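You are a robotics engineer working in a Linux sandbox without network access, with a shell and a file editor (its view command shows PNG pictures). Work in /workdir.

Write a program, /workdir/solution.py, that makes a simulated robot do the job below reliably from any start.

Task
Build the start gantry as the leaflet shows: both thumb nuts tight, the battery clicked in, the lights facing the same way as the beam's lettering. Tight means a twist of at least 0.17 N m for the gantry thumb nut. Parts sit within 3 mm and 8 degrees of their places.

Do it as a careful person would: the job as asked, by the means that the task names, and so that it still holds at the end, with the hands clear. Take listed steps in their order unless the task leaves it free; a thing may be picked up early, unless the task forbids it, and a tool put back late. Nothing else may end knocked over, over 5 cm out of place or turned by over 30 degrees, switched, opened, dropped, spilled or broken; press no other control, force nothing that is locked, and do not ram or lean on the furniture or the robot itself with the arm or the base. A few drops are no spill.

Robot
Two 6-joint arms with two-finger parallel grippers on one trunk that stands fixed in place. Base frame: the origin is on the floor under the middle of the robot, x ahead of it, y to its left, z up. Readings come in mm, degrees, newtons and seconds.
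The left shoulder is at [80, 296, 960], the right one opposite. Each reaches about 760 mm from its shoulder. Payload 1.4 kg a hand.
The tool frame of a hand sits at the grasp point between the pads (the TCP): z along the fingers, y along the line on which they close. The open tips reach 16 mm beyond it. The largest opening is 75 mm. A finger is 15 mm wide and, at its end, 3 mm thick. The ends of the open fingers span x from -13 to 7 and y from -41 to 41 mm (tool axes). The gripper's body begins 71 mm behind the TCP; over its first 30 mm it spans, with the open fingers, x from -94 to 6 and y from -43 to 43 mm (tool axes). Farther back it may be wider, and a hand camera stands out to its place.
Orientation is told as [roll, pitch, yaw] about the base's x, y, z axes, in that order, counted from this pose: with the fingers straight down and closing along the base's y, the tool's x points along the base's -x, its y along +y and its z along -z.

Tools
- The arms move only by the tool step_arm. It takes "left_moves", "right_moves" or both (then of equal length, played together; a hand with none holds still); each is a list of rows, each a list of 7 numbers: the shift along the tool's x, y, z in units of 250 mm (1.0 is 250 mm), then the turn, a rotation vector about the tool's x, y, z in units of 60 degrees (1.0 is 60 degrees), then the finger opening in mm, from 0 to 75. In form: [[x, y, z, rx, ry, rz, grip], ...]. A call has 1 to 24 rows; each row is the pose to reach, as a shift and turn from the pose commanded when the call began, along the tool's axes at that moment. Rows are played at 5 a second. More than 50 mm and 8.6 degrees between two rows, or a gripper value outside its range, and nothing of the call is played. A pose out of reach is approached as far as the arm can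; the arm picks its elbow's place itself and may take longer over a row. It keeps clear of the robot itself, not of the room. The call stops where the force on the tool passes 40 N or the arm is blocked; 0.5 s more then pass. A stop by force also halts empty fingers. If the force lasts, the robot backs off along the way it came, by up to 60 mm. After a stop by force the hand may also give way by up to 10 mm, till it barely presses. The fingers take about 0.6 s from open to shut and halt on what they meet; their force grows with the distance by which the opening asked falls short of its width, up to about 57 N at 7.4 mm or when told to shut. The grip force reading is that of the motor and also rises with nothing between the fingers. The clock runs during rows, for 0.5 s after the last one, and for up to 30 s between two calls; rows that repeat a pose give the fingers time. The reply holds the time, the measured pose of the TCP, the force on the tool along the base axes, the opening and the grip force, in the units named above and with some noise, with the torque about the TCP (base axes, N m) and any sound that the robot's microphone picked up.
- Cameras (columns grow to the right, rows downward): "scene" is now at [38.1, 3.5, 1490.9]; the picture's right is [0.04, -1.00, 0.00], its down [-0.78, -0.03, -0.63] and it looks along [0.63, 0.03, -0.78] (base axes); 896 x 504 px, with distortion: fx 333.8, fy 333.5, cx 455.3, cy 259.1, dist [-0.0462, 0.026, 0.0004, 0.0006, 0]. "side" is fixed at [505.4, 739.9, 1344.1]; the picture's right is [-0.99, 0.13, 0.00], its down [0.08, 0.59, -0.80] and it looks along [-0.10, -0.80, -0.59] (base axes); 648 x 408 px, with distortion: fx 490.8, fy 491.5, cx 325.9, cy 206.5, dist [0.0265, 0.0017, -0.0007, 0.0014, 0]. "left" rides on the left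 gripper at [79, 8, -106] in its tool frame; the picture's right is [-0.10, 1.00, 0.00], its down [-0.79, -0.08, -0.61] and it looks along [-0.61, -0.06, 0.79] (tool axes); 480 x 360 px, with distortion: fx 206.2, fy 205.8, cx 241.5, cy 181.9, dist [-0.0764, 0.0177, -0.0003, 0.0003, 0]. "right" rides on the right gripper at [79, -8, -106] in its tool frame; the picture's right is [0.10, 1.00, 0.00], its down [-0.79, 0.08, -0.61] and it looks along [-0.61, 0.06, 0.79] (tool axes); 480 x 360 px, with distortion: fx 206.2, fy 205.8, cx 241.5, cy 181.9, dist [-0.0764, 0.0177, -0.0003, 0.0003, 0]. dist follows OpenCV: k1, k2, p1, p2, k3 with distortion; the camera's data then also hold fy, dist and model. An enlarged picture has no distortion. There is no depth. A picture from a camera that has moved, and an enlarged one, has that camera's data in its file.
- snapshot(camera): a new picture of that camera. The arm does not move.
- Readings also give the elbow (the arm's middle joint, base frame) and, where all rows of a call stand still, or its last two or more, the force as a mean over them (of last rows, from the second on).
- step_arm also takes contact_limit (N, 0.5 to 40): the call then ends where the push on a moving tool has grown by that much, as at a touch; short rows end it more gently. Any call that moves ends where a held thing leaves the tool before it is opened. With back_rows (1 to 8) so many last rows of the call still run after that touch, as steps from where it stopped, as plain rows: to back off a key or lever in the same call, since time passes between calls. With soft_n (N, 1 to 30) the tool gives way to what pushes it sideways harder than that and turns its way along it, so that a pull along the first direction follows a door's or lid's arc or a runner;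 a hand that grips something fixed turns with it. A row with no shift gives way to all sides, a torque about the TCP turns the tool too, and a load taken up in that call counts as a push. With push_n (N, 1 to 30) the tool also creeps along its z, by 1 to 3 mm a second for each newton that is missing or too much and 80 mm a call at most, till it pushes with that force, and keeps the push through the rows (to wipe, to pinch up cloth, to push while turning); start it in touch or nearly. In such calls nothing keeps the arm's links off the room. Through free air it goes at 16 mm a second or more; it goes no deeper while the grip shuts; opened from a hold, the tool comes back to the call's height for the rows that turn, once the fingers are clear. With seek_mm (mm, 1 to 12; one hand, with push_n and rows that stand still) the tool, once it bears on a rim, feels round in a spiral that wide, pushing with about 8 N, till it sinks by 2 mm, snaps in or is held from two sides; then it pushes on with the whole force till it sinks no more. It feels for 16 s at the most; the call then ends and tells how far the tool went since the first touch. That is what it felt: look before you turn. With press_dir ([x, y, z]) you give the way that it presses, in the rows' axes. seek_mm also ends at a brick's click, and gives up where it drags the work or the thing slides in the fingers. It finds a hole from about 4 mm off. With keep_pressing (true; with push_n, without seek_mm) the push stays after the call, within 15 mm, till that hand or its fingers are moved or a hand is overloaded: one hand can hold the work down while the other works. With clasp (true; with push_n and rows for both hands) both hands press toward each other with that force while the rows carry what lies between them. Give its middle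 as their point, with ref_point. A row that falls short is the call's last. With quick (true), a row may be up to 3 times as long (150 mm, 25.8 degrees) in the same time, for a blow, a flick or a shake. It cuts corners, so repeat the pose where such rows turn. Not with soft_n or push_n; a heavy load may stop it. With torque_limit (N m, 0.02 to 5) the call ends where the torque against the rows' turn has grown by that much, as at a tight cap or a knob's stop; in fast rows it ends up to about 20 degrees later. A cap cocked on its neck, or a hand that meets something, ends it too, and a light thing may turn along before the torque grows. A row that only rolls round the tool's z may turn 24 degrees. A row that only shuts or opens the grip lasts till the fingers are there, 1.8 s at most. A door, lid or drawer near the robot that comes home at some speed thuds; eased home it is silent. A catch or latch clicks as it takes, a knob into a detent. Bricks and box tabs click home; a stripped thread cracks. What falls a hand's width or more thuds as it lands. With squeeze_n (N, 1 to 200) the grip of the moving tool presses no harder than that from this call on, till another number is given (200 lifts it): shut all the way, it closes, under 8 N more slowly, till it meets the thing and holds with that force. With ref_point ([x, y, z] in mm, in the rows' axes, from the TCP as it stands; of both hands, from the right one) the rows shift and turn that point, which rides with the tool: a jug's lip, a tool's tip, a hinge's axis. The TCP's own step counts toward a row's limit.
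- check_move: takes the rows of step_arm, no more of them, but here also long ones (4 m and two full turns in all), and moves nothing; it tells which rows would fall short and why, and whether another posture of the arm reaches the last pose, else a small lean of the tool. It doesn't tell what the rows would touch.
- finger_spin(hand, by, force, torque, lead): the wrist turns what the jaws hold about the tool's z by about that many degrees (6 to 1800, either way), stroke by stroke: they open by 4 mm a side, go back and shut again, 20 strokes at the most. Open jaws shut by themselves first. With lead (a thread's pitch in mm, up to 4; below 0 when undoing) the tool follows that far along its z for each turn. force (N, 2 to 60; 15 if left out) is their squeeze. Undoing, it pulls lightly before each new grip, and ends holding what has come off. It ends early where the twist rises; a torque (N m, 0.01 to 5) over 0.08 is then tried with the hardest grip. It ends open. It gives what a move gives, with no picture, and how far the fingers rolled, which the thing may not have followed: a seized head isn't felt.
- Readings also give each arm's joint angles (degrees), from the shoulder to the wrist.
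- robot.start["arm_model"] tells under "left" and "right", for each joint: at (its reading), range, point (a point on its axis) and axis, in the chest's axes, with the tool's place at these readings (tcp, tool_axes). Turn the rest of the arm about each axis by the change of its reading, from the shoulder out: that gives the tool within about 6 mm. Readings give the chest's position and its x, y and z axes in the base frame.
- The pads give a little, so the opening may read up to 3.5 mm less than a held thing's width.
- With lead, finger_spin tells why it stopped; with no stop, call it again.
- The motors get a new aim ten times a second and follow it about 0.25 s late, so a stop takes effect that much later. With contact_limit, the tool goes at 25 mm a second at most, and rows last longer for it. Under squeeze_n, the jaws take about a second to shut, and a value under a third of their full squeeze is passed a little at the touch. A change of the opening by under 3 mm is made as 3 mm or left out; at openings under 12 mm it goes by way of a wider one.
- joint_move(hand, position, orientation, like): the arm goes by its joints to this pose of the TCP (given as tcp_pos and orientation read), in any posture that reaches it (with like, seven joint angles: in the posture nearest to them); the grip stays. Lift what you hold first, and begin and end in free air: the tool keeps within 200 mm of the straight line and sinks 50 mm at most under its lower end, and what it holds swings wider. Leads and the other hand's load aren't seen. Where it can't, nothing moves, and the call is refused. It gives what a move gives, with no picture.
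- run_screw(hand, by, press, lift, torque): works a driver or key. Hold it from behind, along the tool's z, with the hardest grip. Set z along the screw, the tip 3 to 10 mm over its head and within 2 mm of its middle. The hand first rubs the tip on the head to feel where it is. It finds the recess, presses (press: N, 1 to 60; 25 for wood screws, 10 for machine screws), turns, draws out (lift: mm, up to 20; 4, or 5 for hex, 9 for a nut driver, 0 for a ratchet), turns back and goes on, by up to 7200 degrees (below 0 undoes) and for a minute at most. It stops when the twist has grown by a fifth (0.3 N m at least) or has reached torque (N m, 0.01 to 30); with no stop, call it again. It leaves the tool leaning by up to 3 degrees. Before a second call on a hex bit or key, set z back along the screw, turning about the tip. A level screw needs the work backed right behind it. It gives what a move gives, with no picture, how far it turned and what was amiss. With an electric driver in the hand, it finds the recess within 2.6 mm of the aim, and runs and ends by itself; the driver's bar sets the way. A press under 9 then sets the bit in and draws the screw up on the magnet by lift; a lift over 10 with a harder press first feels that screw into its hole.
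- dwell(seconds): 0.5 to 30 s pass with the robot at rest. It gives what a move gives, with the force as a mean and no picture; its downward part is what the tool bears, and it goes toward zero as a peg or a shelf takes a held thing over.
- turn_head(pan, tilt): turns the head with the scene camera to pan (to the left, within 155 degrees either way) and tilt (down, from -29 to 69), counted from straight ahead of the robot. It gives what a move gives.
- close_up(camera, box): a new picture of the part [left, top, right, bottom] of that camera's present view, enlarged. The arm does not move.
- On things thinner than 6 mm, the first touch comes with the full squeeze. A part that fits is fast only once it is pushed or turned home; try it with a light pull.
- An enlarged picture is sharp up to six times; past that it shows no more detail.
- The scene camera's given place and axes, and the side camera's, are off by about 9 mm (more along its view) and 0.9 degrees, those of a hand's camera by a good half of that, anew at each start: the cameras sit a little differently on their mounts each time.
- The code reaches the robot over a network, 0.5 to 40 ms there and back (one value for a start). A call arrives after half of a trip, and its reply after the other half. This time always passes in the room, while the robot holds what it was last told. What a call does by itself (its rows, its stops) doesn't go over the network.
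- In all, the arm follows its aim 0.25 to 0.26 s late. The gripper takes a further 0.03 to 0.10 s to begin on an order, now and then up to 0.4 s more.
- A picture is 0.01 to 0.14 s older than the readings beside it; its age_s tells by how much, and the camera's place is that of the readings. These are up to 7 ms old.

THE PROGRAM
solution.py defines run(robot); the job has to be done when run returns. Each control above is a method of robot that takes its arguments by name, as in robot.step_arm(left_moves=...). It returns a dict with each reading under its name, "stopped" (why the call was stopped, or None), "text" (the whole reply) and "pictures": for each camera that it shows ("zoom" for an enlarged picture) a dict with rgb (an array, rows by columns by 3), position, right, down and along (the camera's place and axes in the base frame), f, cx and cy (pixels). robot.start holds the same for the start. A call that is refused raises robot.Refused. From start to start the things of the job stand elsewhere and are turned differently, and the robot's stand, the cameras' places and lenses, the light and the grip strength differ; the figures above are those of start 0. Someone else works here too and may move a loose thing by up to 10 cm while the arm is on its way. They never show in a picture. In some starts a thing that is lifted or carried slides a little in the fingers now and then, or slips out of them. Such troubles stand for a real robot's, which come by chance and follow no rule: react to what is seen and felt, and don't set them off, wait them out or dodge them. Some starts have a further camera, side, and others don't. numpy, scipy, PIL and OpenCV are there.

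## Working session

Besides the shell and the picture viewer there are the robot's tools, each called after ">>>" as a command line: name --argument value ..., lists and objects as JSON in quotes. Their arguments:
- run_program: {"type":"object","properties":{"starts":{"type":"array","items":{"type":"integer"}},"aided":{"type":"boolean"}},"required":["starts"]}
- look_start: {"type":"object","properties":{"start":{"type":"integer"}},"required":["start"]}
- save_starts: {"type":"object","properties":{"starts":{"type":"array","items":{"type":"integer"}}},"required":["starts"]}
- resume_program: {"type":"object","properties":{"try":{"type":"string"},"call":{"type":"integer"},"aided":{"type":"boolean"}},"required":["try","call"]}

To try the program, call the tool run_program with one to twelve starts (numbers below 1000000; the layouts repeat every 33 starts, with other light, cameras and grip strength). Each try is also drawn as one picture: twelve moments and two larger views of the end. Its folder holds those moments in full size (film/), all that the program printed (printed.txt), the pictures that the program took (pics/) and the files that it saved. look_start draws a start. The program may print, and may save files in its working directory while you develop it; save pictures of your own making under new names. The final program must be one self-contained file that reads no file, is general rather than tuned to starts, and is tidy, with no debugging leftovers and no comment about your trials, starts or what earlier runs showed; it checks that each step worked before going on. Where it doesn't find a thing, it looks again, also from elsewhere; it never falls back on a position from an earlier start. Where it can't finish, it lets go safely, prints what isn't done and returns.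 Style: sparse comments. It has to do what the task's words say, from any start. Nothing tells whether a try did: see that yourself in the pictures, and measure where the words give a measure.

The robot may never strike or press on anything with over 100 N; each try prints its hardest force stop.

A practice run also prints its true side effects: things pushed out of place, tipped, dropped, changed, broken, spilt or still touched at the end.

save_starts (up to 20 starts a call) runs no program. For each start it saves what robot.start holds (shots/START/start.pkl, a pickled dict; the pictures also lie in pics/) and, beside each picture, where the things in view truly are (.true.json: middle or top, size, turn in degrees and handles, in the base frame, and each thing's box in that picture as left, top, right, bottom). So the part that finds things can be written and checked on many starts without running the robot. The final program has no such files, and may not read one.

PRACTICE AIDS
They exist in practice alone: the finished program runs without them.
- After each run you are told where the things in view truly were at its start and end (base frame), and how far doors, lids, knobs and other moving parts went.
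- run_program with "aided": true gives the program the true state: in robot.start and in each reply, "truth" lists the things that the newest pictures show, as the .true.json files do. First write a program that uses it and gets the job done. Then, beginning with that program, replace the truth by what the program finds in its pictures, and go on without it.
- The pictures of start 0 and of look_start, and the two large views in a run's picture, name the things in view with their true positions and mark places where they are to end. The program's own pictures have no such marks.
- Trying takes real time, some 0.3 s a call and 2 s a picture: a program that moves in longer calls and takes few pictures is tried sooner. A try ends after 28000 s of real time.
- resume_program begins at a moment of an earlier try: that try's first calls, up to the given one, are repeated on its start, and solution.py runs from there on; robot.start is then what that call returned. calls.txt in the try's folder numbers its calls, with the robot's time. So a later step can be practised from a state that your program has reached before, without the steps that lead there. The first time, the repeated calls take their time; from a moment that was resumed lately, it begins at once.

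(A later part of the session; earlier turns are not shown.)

```bash
cd /workdir && cat src/a_geom.py src/b_shapes.py
```

```text
"""Builds the start gantry: finds the parts, plans grasps and regrasps, and fits each part under the hand's camera."""
import collections
import functools
import itertools
import math

import cv2
import numpy as np
from scipy.spatial.distance import cdist
from scipy.spatial.transform import Rotation

RAD = math.pi / 180
TABLE = 740.0
SIDE = {'left': 1, 'right': -1}
OTHER = {'left': 'right', 'right': 'left'}
EX, EY, EZ = np.eye(3)


# ---------------------------------------------------------------- frames

def unit(v):
    v = np.asarray(v, float)
    return v / (np.linalg.norm(v, axis=-1, keepdims=True) + 1e-12)


def rx(a):
    c, s = math.cos(a), math.sin(a)
    return np.array([[1, 0, 0], [0, c, -s], [0, s, c]])


def ry(a):
    c, s = math.cos(a), math.sin(a)
    return np.array([[c, 0, s], [0, 1, 0], [-s, 0, c]])


def rz(a):
    c, s = math.cos(a), math.sin(a)
    return np.array([[c, -s, 0], [s, c, 0], [0, 0, 1]])


def tf(p=(0, 0, 0), R=None):
    T = np.eye(4)
    T[:3, 3] = p
    if R is not None:
        T[:3, :3] = R
    return T


def inv(T):
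    return tf(-T[:3, :3].T @ T[:3, 3], T[:3, :3].T)


def apply(T, P):
    return np.asarray(P, float) @ T[:3, :3].T + T[:3, 3]


def rotvec(R):
    return Rotation.from_matrix(R[:3, :3]).as_rotvec()


def turn(v):
    return cv2.Rodrigues(np.asarray(v, float))[0]


def nudged(T, d):
    """T shifted by d[:3] and turned about its own origin by d[3:], both in the outer axes."""
    return tf(T[:3, 3] + d[:3], turn(d[3:6]) @ T[:3, :3])


def gap(A, B):
    """The nudge that takes B to A."""
    return np.r_[A[:3, 3] - B[:3, 3], rotvec(A[:3, :3] @ B[:3, :3].T)]


def lever(arm):
    """Turns a nudge about one point into the same nudge about a point that lies `arm` away."""
    M = np.eye(6)
    M[:3, 3:] = np.cross(arm, np.eye(3))
    return M


def axes(T):
    return np.kron(np.eye(2), T[:3, :3])


def variance(shift, angle):
    """The covariance of a nudge with these standard errors, in mm and degrees."""
    return np.diag(np.r_[np.broadcast_to(shift, 3), np.broadcast_to(angle, 3) * RAD] ** 2)


def raised(T, dz):
    return tf((0, 0, dz)) @ T


def heading(T):
    return math.atan2(T[1, 0], T[0, 0])


def read_pose(reply, hand):
    R = Rotation.from_euler('xyz', reply[hand + '_orientation'], degrees=True).as_matrix()
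    return tf(reply[hand + '_tcp_pos'], R @ np.diag([-1.0, 1, -1]))


def camera_pose(picture):
    U, _, V = np.linalg.svd(np.array([picture['right'], picture['down'], picture['along']], float).T)
    return tf(picture['position'], U @ V)


# ---------------------------------------------------------------- arm kinematics

Q_LOW = np.array([-100, -60, -80, -84, -84, -114]) * RAD
Q_HIGH = np.array([100, 110, 78, 84, 84, 114]) * RAD
CHAIN = (((0, 0, 0), 2), ((20, 0, 0), 1), ((0, 0, 264), 1), ((245, 0, 60), 1), ((74, 0, 0), 2), ((0, 0, 0), 0))
WRIST_TO_TOOL = tf((166.3, 0, -44), ry(90 * RAD))
MASSES = ((1, (0, 0, 132), 1.4), (2, (125, 0, 50), 1.0), (3, (60, 0, 40), 0.5), (4, (30, 0, 0), 0.4),
          (5, (75, 0, -8), 0.75))


def shoulder(hand):
    return np.array([60, 300 * SIDE[hand], 960.0])


def links(hand, q):
    """The frames at the six joints and at the tool, for one set of joint angles or for many."""
    T, frames = tf(shoulder(hand)), []
    for j, (offset, axis) in enumerate(CHAIN):
        A = np.tile(tf(offset), q.shape[:-1] + (1, 1))
        a, b = (axis + 1) % 3, (axis + 2) % 3
        A[..., a, a] = A[..., b, b] = np.cos(q[..., j])
        A[..., b, a] = np.sin(q[..., j])
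        A[..., a, b] = -A[..., b, a]
        T = T @ A
        frames.append(T)
    return frames + [T @ WRIST_TO_TOOL]


def fk(hand, q):
    return links(hand, q)[6]


def joint_lines(frames):
    return np.array([T[:3, a] for T, (_, a) in zip(frames, CHAIN)]), np.array([T[:3, 3] for T in frames[:6]])


def jacobian(hand, q, point=None):
    frames = links(hand, q)
    ways, places = joint_lines(frames)
    return np.vstack([np.cross(ways, (frames[6][:3, 3] if point is None else point) - places).T, ways.T])


def loads(hand, q):
    """The torque of the arm's own weight on each joint, in N m."""
    frames = links(hand, q)
    ways, places = joint_lines(frames)
    torque = np.zeros(6)
    for last, centre, mass in MASSES:
        arm = apply(frames[last], centre) - places
        torque[:last + 1] += (ways[:, 1] * arm[:, 0] - ways[:, 0] * arm[:, 1])[:last + 1] * mass * 9.81e-3
    return torque


def ik(hand, T):
    """Joint angles for one tool pose or for many; not a number where the arm is too short."""
    W = T @ inv(WRIST_TO_TOOL)
    w = W[..., :3, 3] - shoulder(hand)
    q1 = np.arctan2(w[..., 1], w[..., 0])
    c, s = np.cos(q1)[..., None], np.sin(q1)[..., None]
    ahead, aside = c * W[..., 0, :3] + s * W[..., 1, :3], c * W[..., 1, :3] - s * W[..., 0, :3]
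    pitch = np.arctan2(-W[..., 2, 0], ahead[..., 0])
    r = np.hypot(w[..., 0], w[..., 1]) - 20 - 74 * np.cos(pitch)
    z = w[..., 2] + 74 * np.sin(pitch)
    a, b, d = 264, math.hypot(245, 60), np.hypot(r, z)
    with np.errstate(invalid='ignore'):
        q2 = np.arctan2(r, z) - np.arccos((a * a + d * d - b * b) / (2 * a * d))
        q3 = math.pi - np.arccos((a * a + b * b - d * d) / (2 * a * b)) - math.atan2(245, 60)
    return np.stack([q1, q2, q3, pitch - q2 - q3, np.arcsin(aside[..., 0].clip(-1, 1)),
                     np.arctan2(-aside[..., 2], aside[..., 1])], -1)


def room(q):
    """How many degrees the joints keep from the ends of their ranges; below 0 out of reach."""
    return np.nan_to_num(np.minimum(q - Q_LOW, Q_HIGH - q).min(-1) / RAD, nan=-99)


def read_joints(reply, hand):
    """The joint readings, sharpened by the finer reading of the tool's pose."""
    j, s = reply[hand + '_joint angles'], SIDE[hand]
    q = np.array([-s * j[0], j[1], j[3] - 90, j[4], s * (j[5] - 90), -s * j[6]]) * RAD
    w = np.array([10] * 3 + [18 / RAD] * 3)
    A = np.vstack([jacobian(hand, q) * w[:, None], np.eye(6) * 20 / RAD])
    b = np.r_[gap(read_pose(reply, hand), fk(hand, q)) * w, np.zeros(6)]
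    return q + np.linalg.lstsq(A, b, rcond=None)[0]


# ---------------------------------------------------------------- the parts' shapes

ANY, RED, YELLOW, GREEN, ORANGE, BLUE, GREY, DARK, WHITE, TEAL, WOOD, SHADE, CHEQUER = range(13)


def ring(radius, n=24, centre=(0, 0)):
    a = np.arange(n) * 2 * math.pi / n
    return np.c_[np.cos(a), np.sin(a)] * radius + centre


def rectangle(x0, x1, y0, y1):
    return np.array([(x0, y0), (x1, y0), (x1, y1), (x0, y1)], float)


def sides(outline):
    """Start, vector and outward normal of each side of an anticlockwise outline."""
    d = np.roll(outline, -1, 0) - outline
    return outline, d, unit(np.c_[d[:, 1], -d[:, 0]])


def lifted(xy, z):
    xy = np.atleast_2d(xy)
    return np.c_[xy, np.full(len(xy), float(z))]


class Shape:
    """Convex solids and painted marks, sampled along their edges and over their skin."""

    def __init__(self, step, grain):
        self.step, self.grain = step, grain
        self.hulls, self.blocks, self.edges, self.skin = [], [], [], []

    def line(self, F, a, b, n1, n2, out, colour, radius=0.0, crease=True):
        length = np.linalg.norm(b - a)
        n = max(1, round(length / self.step))
        R = F[:3, :3]
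        rest = np.r_[R @ unit(b - a), R @ n1, R @ n2, R @ out, radius, crease, colour, length / n]
        points = apply(F, a + np.outer((np.arange(n) + 0.5) / n, b - a))
        self.edges.append(np.c_[points, np.tile(rest, (n, 1))])

    def patch(self, F, corner, u, v, normal, colour, outline=None):
        nu, nv = (max(1, round(np.linalg.norm(d) / self.grain)) for d in (u, v))
        a, b = (g.reshape(-1, 1) for g in np.meshgrid((np.arange(nu) + 0.5) / nu, (np.arange(nv) + 0.5) / nv))
        P = corner + a * u + b * v
        if outline is not None:
            start, _, out = sides(outline)
            P = P[(P[:, :2] @ out.T <= (start * out).sum(1)).all(1)]
        rest = np.r_[F[:3, :3] @ normal, np.linalg.norm(np.cross(u, v)) / (nu * nv), colour]
        self.skin.append(np.c_[apply(F, P), np.tile(rest, (len(P), 1))])

    def prism(self, outline, z0, z1, colour, F=tf(), radius=0.0, edges=True, block=True):
        start, d, out = sides(outline)
        lo, hi = outline.min(0), outline.max(0)
        normals = np.vstack([lifted(out, 0), EZ, -EZ]) @ F[:3, :3].T
        offsets = np.r_[(start * out).sum(1), z1, -z0] - 0.3 * radius - 0.15
        self.hulls.append((normals, offsets + normals @ F[:3, 3]))
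        if block:
            self.blocks.append((F @ tf(np.r_[(lo + hi) / 2, (z0 + z1) / 2]), np.r_[hi - lo, z1 - z0] / 2))
        for z, n in ((z0, -EZ), (z1, EZ)):
            self.patch(F, np.r_[lo, z], (hi - lo)[0] * EX, (hi - lo)[1] * EY, n, colour, outline)
        core = outline - radius * (out + np.roll(out, 1, 0))
        out = lifted(out, 0)
        for i, (a, b) in enumerate(zip(core, np.roll(core, -1, 0))):
            self.patch(F, np.r_[start[i], z0], np.r_[d[i], 0], (z1 - z0) * EZ, out[i], colour)
            if edges:
                low, high, sharp = z0 + radius, z1 - radius, radius < 0.7
                for z, n in ((low, -EZ), (high, EZ)):
                    self.line(F, np.r_[a, z], np.r_[b, z], out[i], n, out[i] + n, colour, radius, sharp)
                self.line(F, np.r_[a, low], np.r_[a, high], out[i], out[i - 1], out[i] + out[i - 1], colour,
                          radius, sharp and len(outline) == 4)

    def box(self, x0, x1, y0, y1, z0, z1, colour, **more):
        self.prism(rectangle(x0, x1, y0, y1), z0, z1, colour, **more)

    def loft(self, low, high, colour, edges=True, capped=False):
        """A tapering block between two anticlockwise quadrangles."""
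        rise, run = high - low, np.roll(low, -1, 0) - low
        out = unit(np.cross(run, rise))
        normals = np.vstack([out, -EZ, EZ])
        self.hulls.append((normals, (normals * np.vstack([low, low[0], high[0]])).sum(1) - 0.15))
        for i in range(4 * edges):
            top = high[(i + 1) % 4] - high[i]
            self.patch(tf(), low[i] + (run[i] - top) / 4, (run[i] + top) / 2, rise[i] - (run[i] - top) / 2, out[i], colour)
            self.line(tf(), low[i], high[i], out[i], out[i - 1], out[i] + out[i - 1], colour, crease=False)
            if capped:
                self.line(tf(), high[i], high[(i + 1) % 4], out[i], EZ, out[i] + EZ, colour, crease=False)

    def rim(self, outline, which, colour, F):
        start, d, out = (lifted(v, 0) for v in sides(outline))
        for i in which:
            self.line(F, start[i], start[i] + d[i], EZ, EZ, out[i], colour)

    def mark(self, outline, z, colour, F=tf(), edges=True):
        start, _, out = sides(outline)
        self.rim(outline, range(len(outline) * edges), colour, F @ tf((0, 0, z)))
        for S in self.skin:
            P = apply(inv(F), S[:, :3])
            inside = (P[:, :2] @ out.T <= (start * out).sum(1)).all(1) & (abs(P[:, 2] - z) < 0.5)
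            S[inside & (S[:, 3:6] @ F[:3, 2] > 0.9), 7] = colour

    def socket(self, x, half, wall, z0, z1, colour):
        a, b = half
        self.box(x - a - wall, x + a + wall, -b - wall, -b, z0, z1, colour, edges=False)
        self.box(x - a - wall, x + a + wall, b, b + wall, z0, z1, colour, edges=False)
        self.box(x - a - wall, x - a, -b, b, z0, z1, colour, edges=False)
        self.box(x + a, x + a + wall, -b, b, z0, z1, colour, edges=False)

    def done(self):
        self.edges, self.skin = np.vstack([np.zeros((0, 19))] + self.edges), np.vstack(self.skin)
        self.normals = np.vstack([n for n, _ in self.hulls])
        self.offsets = np.concatenate([d for _, d in self.hulls])
        self.firsts = np.cumsum([0] + [len(d) for _, d in self.hulls[:-1]])
        self.corners = np.vstack([apply(T, half * CUBE) for T, half in self.blocks])
        self.centre = (self.corners.min(0) + self.corners.max(0)) / 2
        self.reach = np.linalg.norm(self.corners - self.centre, axis=1).max()
        return self

    def hides(self, points, eye):
        """Which of the points this shape hides from the eye; both are given in its frame."""
        if not len(points):
            return np.zeros(0, bool)
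        height = points @ self.normals.T - self.offsets
        rate = (eye - points) @ self.normals.T
        t = -height / np.where(abs(rate) < 1e-9, 1e-9, rate)
        enter = np.maximum.reduceat(np.where(rate < 0, t, 0), self.firsts, axis=1)
        leave = np.minimum.reduceat(np.where(rate >= 0, t, 1), self.firsts, axis=1)
        return (np.maximum(enter, 0) < np.minimum(leave, 1)).any(1)


CUBE = np.array(list(itertools.product((-1, 1), repeat=3)), float)
FRONT = tf(R=rx(90 * RAD))
TABLE_DEPTH, TABLE_WIDTH = 525.0, 1045.0
ROD_X, ROD_TOP, PLATE, TOWER, BEAM = 125.0, D('rodtop', 159.0), D('plate', 5.0), 120.0, D('beam', 16.0)
LIGHT_X = {'red': -30.0, 'yellow': 0.0, 'green': 30.0}
FLAG_X, BATTERY_X, PEG = D('flagx', 72.0), D('batx', -72.0), 12.0


def base_shape():
    s = Shape(2.0, 4.7)
    s.box(-150, 150, -35, 35, 0, D('plate', 5.0), DARK, radius=D('plater', 0.6))
    q = D('sq', 14.0)
    for i, j in itertools.product(range(-7, 8), range(-1, 2)):
        if (i + j) % 2 == 0:
            s.mark(rectangle(-q / 2, q / 2, -q / 2, q / 2) + (q * i, D('sqy', 14.0) * j), D('plate', 5.0) + D('decal', 0.1), WHITE)
    for x in (-D('rodx', ROD_X), D('rodx', ROD_X)):
        s.socket(x, (13, 13), 3, PLATE, PLATE + 8, DARK)
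        s.prism(ring(D('rodr', 3.0), 12, (x, 0)), PLATE, D('rodtop', 159.0) - D('cham', 1.0), ANY)
        s.mark(ring(D('tipr', 2.2), 12, (x, 0)), D('rodtop', 159.0), ANY)
    return s.done()


def beam_shape():
    s = Shape(1.5, 4.0)
    t = D('beam', 16.0)
    s.box(-D('beaml', 143), D('beaml', 143), -D('beamw', 13), D('beamw', 13), 0, t, BLUE, radius=D('beamr', 0.01))
    for F, z in ((tf(), t), (tf(R=rx(math.pi)), 0)):
        for x in (-D('holex', ROD_X), D('holex', ROD_X)):
            s.mark(ring(D('holer', 3.4), 16, (x, 0)), z, ANY, F)
        h = D('sqhole', 5.35)
        for x in (-D('lightx', 30), 0, D('lightx', 30), D('flagx', 72.0)):
            s.mark(rectangle(x - h, x + h, -h, h), z, ANY, F)
    bx = D('batx', -72.0)
    s.socket(bx, (13.7, 9.2), 3, t, t + 7, BLUE)
    s.mark(rectangle(bx - D('sockl', 16.6), bx + D('sockl', 16.6), -D('sockw', 12.15), D('sockw', 12.15)), t + D('sockh', 7), BLUE)
    for x in (-D('studx', 6), D('studx', 6)):
        s.mark(ring(D('studr', 3), 12, (bx + x, 0)), t + D('studz', 0.1), WHITE)
    s.mark(rectangle(-38, 38, 3, 13), 13, ANY, FRONT, edges=False)
    return s.done()


def tower_shape():
    s = Shape(1.5, 4.0)
    w = D('towerw', 12.0)
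    s.box(-w, w, -w, w, D('tower0', 0), D('tower1', TOWER), GREY, radius=D('towerr', 0.71))
    for F, z in ((tf(), TOWER), (tf(R=rx(math.pi)), 0)):
        s.mark(ring(D('bore', 3.4), 16), z, ANY, F)
    return s.done()


def nut_shape():
    s = Shape(1.0, 2.0)
    s.prism(ring(D('nutr', 12.6), 36), D('nut0', 0.5), D('nut1', 12.0), ORANGE)
    s.mark(ring(D('insr', 4.6), 16), D('insz', 12.3), ANY)
    s.mark(ring(D('nutbore', 2.8), 16), D('insz', 12.3), ANY)
    return s.done()


def battery_shape():
    s = Shape(1.0, 2.0)
    s.box(-D('batw', 13), D('batw', 13), -D('batt', 8.5), D('batt', 8.5), 0, D('batl', 46), DARK, radius=D('batr', 1.3))
    w = D('labw', 12.4)
    s.mark(rectangle(-w, w, D('s0', 36.7), D('s1', 40.6)), D('batt', 8.5), TEAL, FRONT)
    s.mark(rectangle(-w, w, D('s2', 33.3), D('s3', 35.05)), D('batt', 8.5), TEAL, FRONT)
    s.mark(rectangle(-9, 9, 7, 29), 8.5, ANY, FRONT, edges=False)
    return s.done()


def light_shape(colour):
    s = Shape(1.0, 2.0)
    p = D('peg', 5.0)
    s.box(-p, p, -p, p, 0, PEG, colour, radius=D('pegr', 0.5))
    s.box(-D('lw', 12), D('lw', 12), -D('ld', 10), D('ld', 10), D('l0', PEG), D('l1', 40), colour, radius=D('lr', 2.0))
    s.prism(ring(D('ringr', 10.0), 24, (0, D('ringz', 26.6))), D('ld', 10), D('ringd', 13), DARK, FRONT)
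    s.mark(ring(D('ringi', 8.7), 24, (0, D('ringz', 26.6))), D('ringd', 13), ANY, FRONT)
    return s.done()


def flag_shape():
    s = Shape(1.0, 2.0)
    p = D('peg', 5.0)
    s.box(-p, p, -p, p, 0, PEG, WHITE, radius=D('pegr', 0.5))
    s.box(-D('fw', 9), D('fw', 9), -D('fw', 9), D('fw', 9), D('f0', PEG), D('f1', 34.0), WHITE, radius=D('fr', 1.5))
    s.prism(ring(D('poler', 1.5), 8), D('f1', 34.0), D('pole1', 88), ANY)
    x0, x1, z0, z1 = D('cx0', 1.2), D('cx1', 37.3), D('cz0', 59), D('cz1', 86)
    s.box(x0, x1, -0.4, 0.4, z0, z1, WHITE, edges=False)
    for F, sign in ((FRONT, 1), (tf(R=rz(math.pi)) @ FRONT, -1)):
        for i, j in itertools.product(range(4), range(3)):
            a, b = sorted(sign * (x0 + (x1 - x0) * k / 4) for k in (i, i + 1))
            s.mark(rectangle(a, b, z0 + (z1 - z0) * j / 3, z0 + (z1 - z0) * (j + 1) / 3), 0.4, ANY, F)
    return s.done()


def hand_shape(width):
    """The fingers at this opening and the gripper's body, in the tool's frame."""
    s = Shape(1.0, 4.0)
    stations = ((-62, -80, 1, 25), (-45, D('b3', -56.2), D('i3', 2.4), D('t3', 21.7)), (D('z2', -11.1), D('b2', -29.7), D('i2', 1.0), D('t2', 7.55)),
                (D('z1', 2.4), D('b1', -16.9), D('i1', 0.12), D('t1', 5.15)), (16, D('b0', -4.65), D('i0', 0.13), D('t0', 2.7)))
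    for side in (1, -1):
        rings = [lifted(rectangle(back, 6.5, *sorted(side * (width / 2 + np.array(faces)))), z)
                 for z, back, *faces in stations]
        for k in range(4):
            s.loft(rings[k], rings[k + 1], DARK, edges=k > 0, capped=k == 3)
    s.box(-94, 12, -width / 2 - 26, width / 2 + 26, -95, -54, ANY, edges=False)
    return s.done()


def leaflet_shape():
    """A tent of two leaning sheets, from the middle of its front foot; only that foot stands out from the wall."""
    s = Shape(4.0, 10.0)
    front, w = tf(R=rx(-D('lean', 17) * RAD)), D('leafw', 210)
    for F in (front, tf((0, 160, 0), rz(math.pi)) @ front):
        s.box(-w, w, 0, 0.4, 0, 300, ANY, F=F, edges=False)
    for strip in ((-w, w, 0, 12), (-w, 12 - w, 0, 90), (w - 12, w, 0, 90)):
        s.mark(rectangle(*strip), 0, WHITE, front @ FRONT, edges=False)
    s.rim(rectangle(-w, w, 0, 90), (0, 1, 3), WHITE, front @ FRONT)
    return s.done()


def rack_shape():
    s = Shape(1.5, 4.0)
    s.box(-D('rackl', 104.7), D('rackl', 104.7), -D('rackw', 18), D('rackw', 18), 0, D('rackh', 16), ANY)
    for x in (-1.5, -0.5, 0.5, 1.5):
        s.mark(rectangle(-D('rackq', 5.6), D('rackq', 5.6), -D('rackq', 5.6), D('rackq', 5.6)) + (x * D('rackp', 52), 0), D('rackh', 16), SHADE)
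    return s.done()


def table_shape():
    """The table's top, from its far right corner."""
    s = Shape(8.0, 40.0)
    top = rectangle(-TABLE_DEPTH, 0, 0, TABLE_WIDTH)
    s.prism(top, -0.4, 0, WOOD, edges=False)
    s.rim(top, (0, 1, 2), WOOD, tf())
    return s.done()
```

```bash
cd /workdir && cat src/c_vision.py src/d_belief.py
```

```text
# ---------------------------------------------------------------- pictures

def soft(x):
    return 1 / (1 + np.exp(-np.clip(x, -20, 20)))


class View:
    """An undistorted picture with its camera; `pose` has the picture's right, down and along as its axes."""

    def __init__(self, picture, pose, wood):
        self.pose, self.f = pose, picture['f']
        self.middle = np.array([picture['cx'], picture['cy']])
        image = cv2.GaussianBlur(picture['rgb'].astype(np.float32) + 5, (0, 0), 0.7)
        self.size = np.array(image.shape[1::-1])
        some = image[::4, ::4].reshape(-1, 3)
        u, v = np.log(some[:, 0] / some[:, 1]), np.log(some[:, 2] / some[:, 1])
        woody = (u > 0.07) & (u < 0.4) & (v < -0.3) & (v > -0.62) & (some[:, 1] > 90)
        self.wood = np.median(some[woody], axis=0) if woody.mean() > 0.2 else np.asarray(wood)
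        self.image = image * (np.array([200, 162, 106]) / self.wood).astype(np.float32)
        self.tone = np.sqrt(self.image)
        self.maps = {}

    def colour(self, kind):
        """How much each pixel looks like that colour, from 0 to 1."""
        if kind not in self.maps:
            r, g, b = cv2.split(self.image)
            u, v, light = np.log(r / g), np.log(b / g), np.maximum(r, g)
            plain = soft((0.36 - (u - v)) / 0.04) * soft((0.3 - np.hypot(u, v + 0.08)) / 0.04)
            self.maps[kind] = {
                ANY: lambda: np.full_like(r, 0.5),
                RED: lambda: soft((u - 0.4) / 0.04) * soft((v + 0.58 * u) / 0.05),
                ORANGE: lambda: soft((u - 0.42) / 0.03) * soft((-0.58 * u - v) / 0.05) * soft((v + 1.1 + u) / 0.1),
                YELLOW: lambda: soft((0.5 - u) / 0.04) * soft((u + 0.08) / 0.03) * soft((-0.5 - 1.2 * abs(u) - v) / 0.06),
                GREEN: lambda: soft((-0.18 - u) / 0.04) * soft((-0.24 - v) / 0.04),
                TEAL: lambda: soft((-0.4 - u) / 0.07) * soft((v + 0.28) / 0.05) * soft((0.12 - v) / 0.05),
                BLUE: lambda: soft((v - 0.16) / 0.04) * soft((v - u - 0.25) / 0.05),
                GREY: lambda: plain * soft((light - 62) / 8),
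                WHITE: lambda: soft((0.46 - (u - v)) / 0.04) * soft((u + 0.2) / 0.04) * soft((light - 105) / 12),
                DARK: lambda: soft((62 - light) / 7 + plain * 8) * soft((0.65 - np.hypot(u, v)) / 0.08),
                SHADE: lambda: soft((0.62 * cv2.blur(light, (41, 41)) - light) / 8),
                CHEQUER: lambda: 2 * np.minimum(*(self.blurred(soft(x / 10) * soft((60 - r + b) / 6), 6)
                                                  for x in (b - 150, 90 - light))),
                WOOD: lambda: soft((u - v - 0.42) / 0.04) * soft((0.42 - u) / 0.03) * soft((u - 0.05) / 0.03)
                * soft((v + 0.88) / 0.05) * soft((light - 60) / 8),
            }[kind]().astype(np.float32)
        return self.maps[kind]

    def blurred(self, image, mm):
        """Blurs by so many millimetres on the table."""
        side = int(1.6 * mm * self.f / (self.pose[2, 3] - TABLE)) | 1
        for _ in range(3):
            image = cv2.blur(image, (side, side))
        return image

    def project(self, points):
        c = (np.atleast_2d(points) - self.pose[:3, 3]) @ self.pose[:3, :3]
        depth = np.maximum(c[:, 2], 1.0)
        return c[:, :2] / depth[:, None] * self.f + self.middle, depth

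    def holds(self, uv, margin=2):
        u, v = uv[..., 0], uv[..., 1]
        return (u > margin) & (v > margin) & (u < self.size[0] - 1 - margin) & (v < self.size[1] - 1 - margin)

    def ray(self, uv):
        return unit(lifted((np.atleast_2d(uv) - self.middle) / self.f, 1) @ self.pose[:3, :3].T)

    def on_plane(self, uv, z):
        d = self.ray(uv)
        return self.pose[:3, 3] + d * ((z - self.pose[2, 3]) / d[:, 2:])

    def hidden(self, points, blockers):
        out = np.zeros(len(points), bool)
        for shape, T in blockers:
            back = inv(T)
            out |= shape.hides(apply(back, points), apply(back, self.pose[:3, 3]))
        return out


def sample(image, uv):
    return cv2.remap(image, uv.astype(np.float32), None, cv2.INTER_LINEAR, borderMode=cv2.BORDER_REPLICATE)


def model_edges(view, shape, T, blockers):
    """The model's edge samples in sight, with their places, the ways across them and how they are seen."""
    E, eye = shape.edges, apply(inv(T), view.pose[:3, 3])
    sight = unit(eye - E[:, :3])
    f1, f2 = (sight * E[:, 6:9]).sum(1), (sight * E[:, 9:12]).sum(1)
    painted = (E[:, 6:9] * E[:, 9:12]).sum(1) > 0.999
    outline = f1 * f2 < 0
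    keep = outline | ((np.minimum(f1, f2) > 0.12) & (E[:, 16] > 0))
    E, sight, border = E[keep], sight[keep], (outline | painted)[keep]
    index = np.nonzero(keep)[0]  #D
    across = np.cross(E[:, 3:6], sight)
    slant = np.linalg.norm(across, axis=1)
    across = unit(across) * np.sign((across * E[:, 12:15]).sum(1))[:, None]
    P = E[:, :3] + E[:, 15:16] * np.where(border[:, None], across, unit(E[:, 12:15]))
    W = apply(T, P)
    keep = view.holds(view.project(W)[0], 3) & (slant > 0.2)
    keep[keep] = ~shape.hides(P[keep] + 0.3 * sight[keep], eye)
    keep[keep] = ~view.hidden(W[keep], blockers)
    global INDEX; INDEX = index[keep]  #D
    return (a[keep] for a in (E, P, across, border, slant))


def probes(view, shape, T, blockers=(), every=1):
    """Pixel, area and colour of the skin samples in sight; with an area below 0, of those round the outline."""
    S, eye = shape.skin[::every], apply(inv(T), view.pose[:3, 3])
    facing = (unit(eye - S[:, :3]) * S[:, 3:6]).sum(1)
    keep = (facing > 0.05) & (S[:, 7] != ANY)
    keep[keep] = ~shape.hides(S[keep, :3], eye)
    E, P, across, border, slant = (a[::2] for a in model_edges(view, shape, T, ()))
    P = P + 0.9 * shape.grain * across
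    outside = border & (E[:, 17] != ANY)
    P = 2 * P - eye
    outside[outside] = ~shape.hides(P[outside], eye)
    W = apply(T, np.vstack([S[keep, :3], P[outside]]))
    area = np.r_[(S[:, 6] * facing)[keep] * every, -3 * shape.grain * (E[:, 18] * slant)[outside]]
    seen = ~view.hidden(W, blockers)
    return view.project(W[seen])[0], area[seen], np.r_[S[keep, 7], E[outside, 17]][seen].astype(int)


def match(view, shape, T, shifts=np.zeros((1, 2)), blockers=(), every=1):
    """For each shift in pixels: the area that has its expected colour, less the area that has not."""
    uv, area, kind = probes(view, shape, T, blockers, every)
    score = np.zeros(len(shifts))
    for k in np.unique(kind):
        at, own = uv[kind == k][None] + shifts[:, None], area[kind == k]
        score += ((2 * sample(view.colour(k), at) - (own > 0)) * view.holds(at)) @ own
    return score, np.maximum(area, 0) @ view.holds(uv) + 1e-6


def seen_edges(view, shape, T, blockers, span):
    """The model's edge samples in sight, each with the picture's edges found within `span` mm across it."""
    E, P, across, border, slant = model_edges(view, shape, T, blockers)
    if len(E) < 6:
        return None
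    W, across = apply(T, P), across @ T[:3, :3].T
    uv, depth = view.project(W)
    along = view.project(W + 0.1 * E[:, 3:6] @ T[:3, :3].T)[0] - uv
    normal = unit(np.c_[along[:, 1], -along[:, 0]])
    normal *= np.sign(((view.project(W + 0.1 * across)[0] - uv) * normal).sum(1))[:, None]
    scale = view.f / depth
    half = int(max(4, span * np.median(scale) + 3))
    steps = np.arange(-half, half + 1.0)
    at = uv[:, None] + steps[None, :, None] * normal[:, None]
    along = unit(along)[:, None]
    tone = sum(sample(view.tone, at + k * along) for k in (-1.2, 0, 1.2)) / 3
    slope = np.linalg.norm(tone[:, 2:] - tone[:, :-2], axis=2) * view.holds(at[:, 1:-1], 1)
    before, here, after = slope[:, :-2], slope[:, 1:-1], slope[:, 2:]
    strength = np.where((here > before) & (here >= after), here ** 2 / (here ** 2 + 0.9 ** 2), 0)
    offset = steps[2:-2] + 0.5 * (before - after) / np.minimum(before - 2 * here + after, -1e-6) * (strength > 0)
    kind = E[:, 17].astype(int)
    for k in np.unique(kind[kind != ANY]):
        rows = kind == k
        like = sample(view.colour(k), at[rows])
        inner, outer = like[:, :-4], like[:, 4:]
        strength[rows] *= (0.1 + 0.9 * inner) * np.where(border[rows, None], 1 - 0.7 * outer, 0.2 + 0.8 * outer)
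    best = np.argsort(-strength, axis=1)[:, :6]
    global LAST; LAST = INDEX, (P - E[:, :3]) / np.maximum(E[:, 15:16], 1e-9)  #D
    return dict(P=P, uv=uv, normal=normal, scale=scale, length=E[:, 18] * slant,
                weight=np.minimum(E[:, 18] * slant * scale / 6, 1),
                offset=np.take_along_axis(offset, best, 1), strength=np.take_along_axis(strength, best, 1))


def edge_terms(view, e, T, width):
    """Residuals in mm, their derivatives by a nudge of T, their weights, and how well each sample is backed."""
    W = apply(T, e['P'])
    uv, depth = view.project(W)
    miss = e['offset'] - ((uv - e['uv']) * e['normal']).sum(1)[:, None]
    sigma = np.maximum(width * e['scale'], 0.7)[:, None]
    share = e['strength'] * np.exp(-0.5 * (miss / sigma) ** 2)
    total = share.sum(1)
    residual = (share * miss).sum(1) / (total + 1e-9) / e['scale']
    slope = np.c_[e['normal'], -((uv - view.middle) * e['normal']).sum(1) / view.f] @ view.pose[:3, :3].T
    J = np.c_[slope, np.cross(W - T[:3, 3], slope)]
    backing = total / (total + 0.1)
    noise = 0.25 ** 2 + (0.8 / e['scale']) ** 2 + 0.3 * width ** 2
    return residual, J, e['weight'] * backing / noise, backing


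Fit = collections.namedtuple('Fit', 'score pose information backed length coloured')


def fit(views, shape, T, prior, blockers=(), width=1.6, expected=None):
    """Moves T till the shape's edges lie on the pictures', starting `width` mm wide; `prior` is an information."""
    expected = T if expected is None else expected
    for width in np.geomspace(width, 0.2, max(2, round(math.log2(width / 0.1)))):
        found = [(v, seen_edges(v, shape, T, blockers, 2.5 * width)) for v in views]
        found = [(v, e) for v, e in found if e is not None]
        if not found:
            return Fit(-1e3, T, np.zeros((6, 6)), 0.0, 0.0, 0.0)
        for _ in range(5):
            r, J, w, backing = (np.concatenate(a) for a in zip(*(edge_terms(v, e, T, width) for v, e in found)))
            H = (J.T * w) @ J
            T = nudged(T, np.linalg.solve(H + prior, (J.T * w) @ r + prior @ gap(expected, T)))
    length = np.concatenate([e['length'] for _, e in found])
    (colour,), area = match(views[0], shape, T, blockers=blockers)
    off = gap(T, expected)
    return Fit(length @ (backing - 0.5) + colour / 12 - off @ prior @ off, T, H, np.average(backing, weights=length),
               length.sum(), colour / area)


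def slide(view, shape, T, span, blockers=(), level=False):
    """Shifts T across the view, or over the table, to where its colours match best."""
    for reach, n in ((span, 8), (span / 6, 3)):
        centre = apply(T, shape.centre)
        a, b = (EX, EY) if level else view.pose[:3, :2].T
        grid = np.array([i * a + j * b for i in range(-n, n + 1) for j in range(-n, n + 1)]) * reach / n
        score, _ = match(view, shape, T, view.project(centre + grid)[0] - view.project(centre)[0], blockers)
        T = tf(grid[np.argmax(score - 0.2 * np.linalg.norm(grid, axis=1))]) @ T
    return T


def resting(shape, R, xy):
    """The pose of a shape that lies on the table, turned by R, with its middle over xy."""
    low = (shape.corners @ R.T)[:, 2].min()
    return tf(np.r_[np.asarray(xy)[:2] - (R @ shape.centre)[:2], TABLE - low], R)


def guesses(view, shape, rests, heart, point, span, blockers, keep):
    """The resting poses whose colours match best, with the shape's `heart` about in line with a point."""
    found = []
    every = max(1, len(shape.skin) // 600) | 1
    grid = np.array([(i, j, 0) for i in range(-6, 7) for j in range(-6, 7)]) * span / 6
    for R, period in rests:
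        centre = view.on_plane(view.project(point)[0], apply(resting(shape, R, (0, 0)), heart)[2])[0]
        shifts = view.project(centre + grid)[0] - view.project(centre)[0]
        for yaw in np.linspace(0, period * RAD, math.ceil(period / min(20, 600 / shape.reach)), endpoint=False):
            T = tf(centre, rz(yaw) @ R) @ tf(-heart)
            score, _ = match(view, shape, T, shifts, blockers, every)
            found.append((score.max(), tf(grid[score.argmax()]) @ T))
    found.sort(key=lambda f: -f[0])
    best = []
    for _, T in found:
        if len(best) < keep and all(np.linalg.norm(gap(T, B)[3:]) > 25 * RAD for B in best):
            best.append(T)
    return best


# ---------------------------------------------------------------- what is believed about the arms and the parts

# Per joint: zero error, give under load, play in the gears, and what is left over at each pose.
JOINT_ERRORS = np.array([[0] * 6, [0, 0.03, 0.18, 0.1, 0.4, 0.3], [-0.16, -0.07, -0.02, -0.05, -0.1, -0.12], [0] * 6]) * RAD
JOINT_DOUBTS = np.array([[1, 1.5, 2, 2.5, 1.5, 2], [0, 0.05, 0.12, 0.2, 0.3, 0.3], [0.03] * 6,
                         [0.06, 0.04, 0.04, 0.06, 0.08, 0.1]]) * RAD


class Belief:
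    """A Kalman filter over the joints' errors and a tree of frames: the robot, its cameras and the things."""

    def __init__(self):
        self.cov = np.zeros((0, 0))
        self.slot, self.parent, self.local = {}, {}, {}
        self.errors, self.read, self.play = {}, {}, {}
        self.put('robot', None, tf(), variance((0, 0, 2), (0.05, 0.05, 0)))
        for hand in SIDE:
            self.reset(hand, np.diag(JOINT_DOUBTS.ravel() ** 2))
            self.errors[hand], self.play[hand] = JOINT_ERRORS.copy(), np.zeros(6)

    def reset(self, name, cov):
        if name not in self.slot:
            self.slot[name] = np.arange(len(cov)) + len(self.cov)
            self.cov = np.pad(self.cov, (0, len(cov)))
        at = self.slot[name]
        self.cov[at], self.cov[:, at] = 0, 0
        self.cov[np.ix_(at, at)] = cov

    def put(self, name, parent, T, cov):
        self.reset(name, cov)
        self.parent[name], self.local[name] = parent, T

    def loosen(self, name, cov, about=(0, 0, 0)):
        """Allows for an unseen move of a thing, turning about a point of its own."""
        M = lever(-self.local[name][:3, :3] @ about)
        self.cov[np.ix_(self.slot[name], self.slot[name])] += M @ cov @ M.T

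    def moved(self, hand, q, last_way=None):
        """Takes new joint readings; `last_way` is the step by which a long move ended."""
        step = q - self.read.get(hand, q)
        self.read[hand] = q
        self.play[hand] = np.clip(self.play[hand] + step / (0.15 * RAD), -1, 1)
        if last_way is not None:
            self.play[hand] = np.where(abs(last_way) > 0.5 * RAD, np.sign(last_way), self.play[hand])
        keep = np.exp(-abs(step) / (0.4 * RAD))
        zeros, rest = self.slot[hand][:6], self.slot[hand][18:]
        self.errors[hand][3] *= keep
        self.cov[rest] *= keep[:, None]
        self.cov[:, rest] *= keep
        self.cov[rest, rest] += (1 - keep ** 2) * JOINT_DOUBTS[3] ** 2
        self.cov[zeros, zeros] += (0.02 * RAD) ** 2 * abs(step).max()

    def misreading(self, hand, q, play):
        """By how much the joints truly stand beyond their readings there."""
        zero, give, slack, _ = self.errors[hand]
        return zero + give * loads(hand, q) + slack * play

    def joints(self, hand):
        q = self.read[hand]
        return q + self.misreading(hand, q, self.play[hand]) + self.errors[hand][3]

    def frame(self, name):
        """A frame's pose in the room, and how that is nudged by the filter's errors."""
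        G = np.zeros((6, len(self.cov)))
        if name is None:
            return tf(), G
        if name in SIDE:
            q, parent = self.joints(name), 'robot'
            factors = np.r_[np.ones(6), loads(name, self.read[name]), self.play[name], np.ones(6)]
            local, own = fk(name, q), np.tile(jacobian(name, q), 4) * factors
        else:
            parent, local, own = self.parent[name], self.local[name], np.eye(6)
        outer, G = self.frame(parent)
        G = lever(outer[:3, :3] @ local[:3, 3]) @ G
        G[:, self.slot[name]] += axes(outer) @ own
        return outer @ local, G

    def pose(self, name):
        if name in SIDE:
            return self.local['robot'] @ fk(name, self.joints(name))
        return tf() if name is None else self.pose(self.parent[name]) @ self.local[name]

    def between(self, observer, name):
        """A frame's pose in the observer's frame, and how that is nudged by the filter's errors."""
        (C, GC), (T, GT) = self.frame(observer), self.frame(name)
        return inv(C) @ T, axes(C).T @ (GT - lever(T[:3, 3] - C[:3, 3]) @ GC)

    def doubt(self, observer, name):
        """The covariance of a frame's pose against the observer's, in the room's axes."""
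        A = axes(self.pose(observer)) @ self.between(observer, name)[1]
        return A @ self.cov @ A.T

    def excuse(self, observer, name, off):
        """Allows for a sighting that is much farther off than expected. Returns the noise to add to it."""
        cov = np.outer(off, off) + np.diag(off ** 2)
        free = np.zeros(6) if name in SIDE else np.ones(6) if self.parent[name] else np.array([1, 1, 0, 0, 0, 1])
        if free.any():
            A = axes(self.pose(self.parent[name]))
            self.loosen(name, A.T @ (cov * np.outer(free, free)) @ A)
        return cov * np.outer(1 - free, 1 - free)

    def shift(self, change):
        for name, at in self.slot.items():
            if name in SIDE:
                self.errors[name] += change[at].reshape(4, 6)
            else:
                self.local[name] = nudged(self.local[name], change[at])

    def observe(self, observer, name, seen, information):
        """Takes a pose that was measured in the observer's frame and axes."""
        change = np.zeros(len(self.cov))
        for _ in range(2):
            T, A = self.between(observer, name)
            gain = self.cov @ A.T @ np.linalg.solve(np.eye(6) + information @ A @ self.cov @ A.T, information)
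            more = gain @ (gap(seen, T) + A @ change) - change
            self.shift(more)
            change += more
        self.cov -= gain @ A @ self.cov
        self.cov = (self.cov + self.cov.T) / 2

    def hand_over(self, name, parent):
        """From now on the thing rides with this parent."""
        T, A = self.between(parent, name)
        F = np.eye(len(self.cov))
        F[self.slot[name]] = A
        self.cov = F @ self.cov @ F.T
        self.parent[name], self.local[name] = parent, T

    def relabel(self, name, symmetry):
        """Names a thing's pose by another of the poses that look the same."""
        at, M = self.slot[name], lever(self.local[name][:3, :3] @ symmetry[:3, 3])
        self.cov[at] = M @ self.cov[at]
        self.cov[:, at] = self.cov[:, at] @ M.T
        self.local[name] = self.local[name] @ symmetry
```

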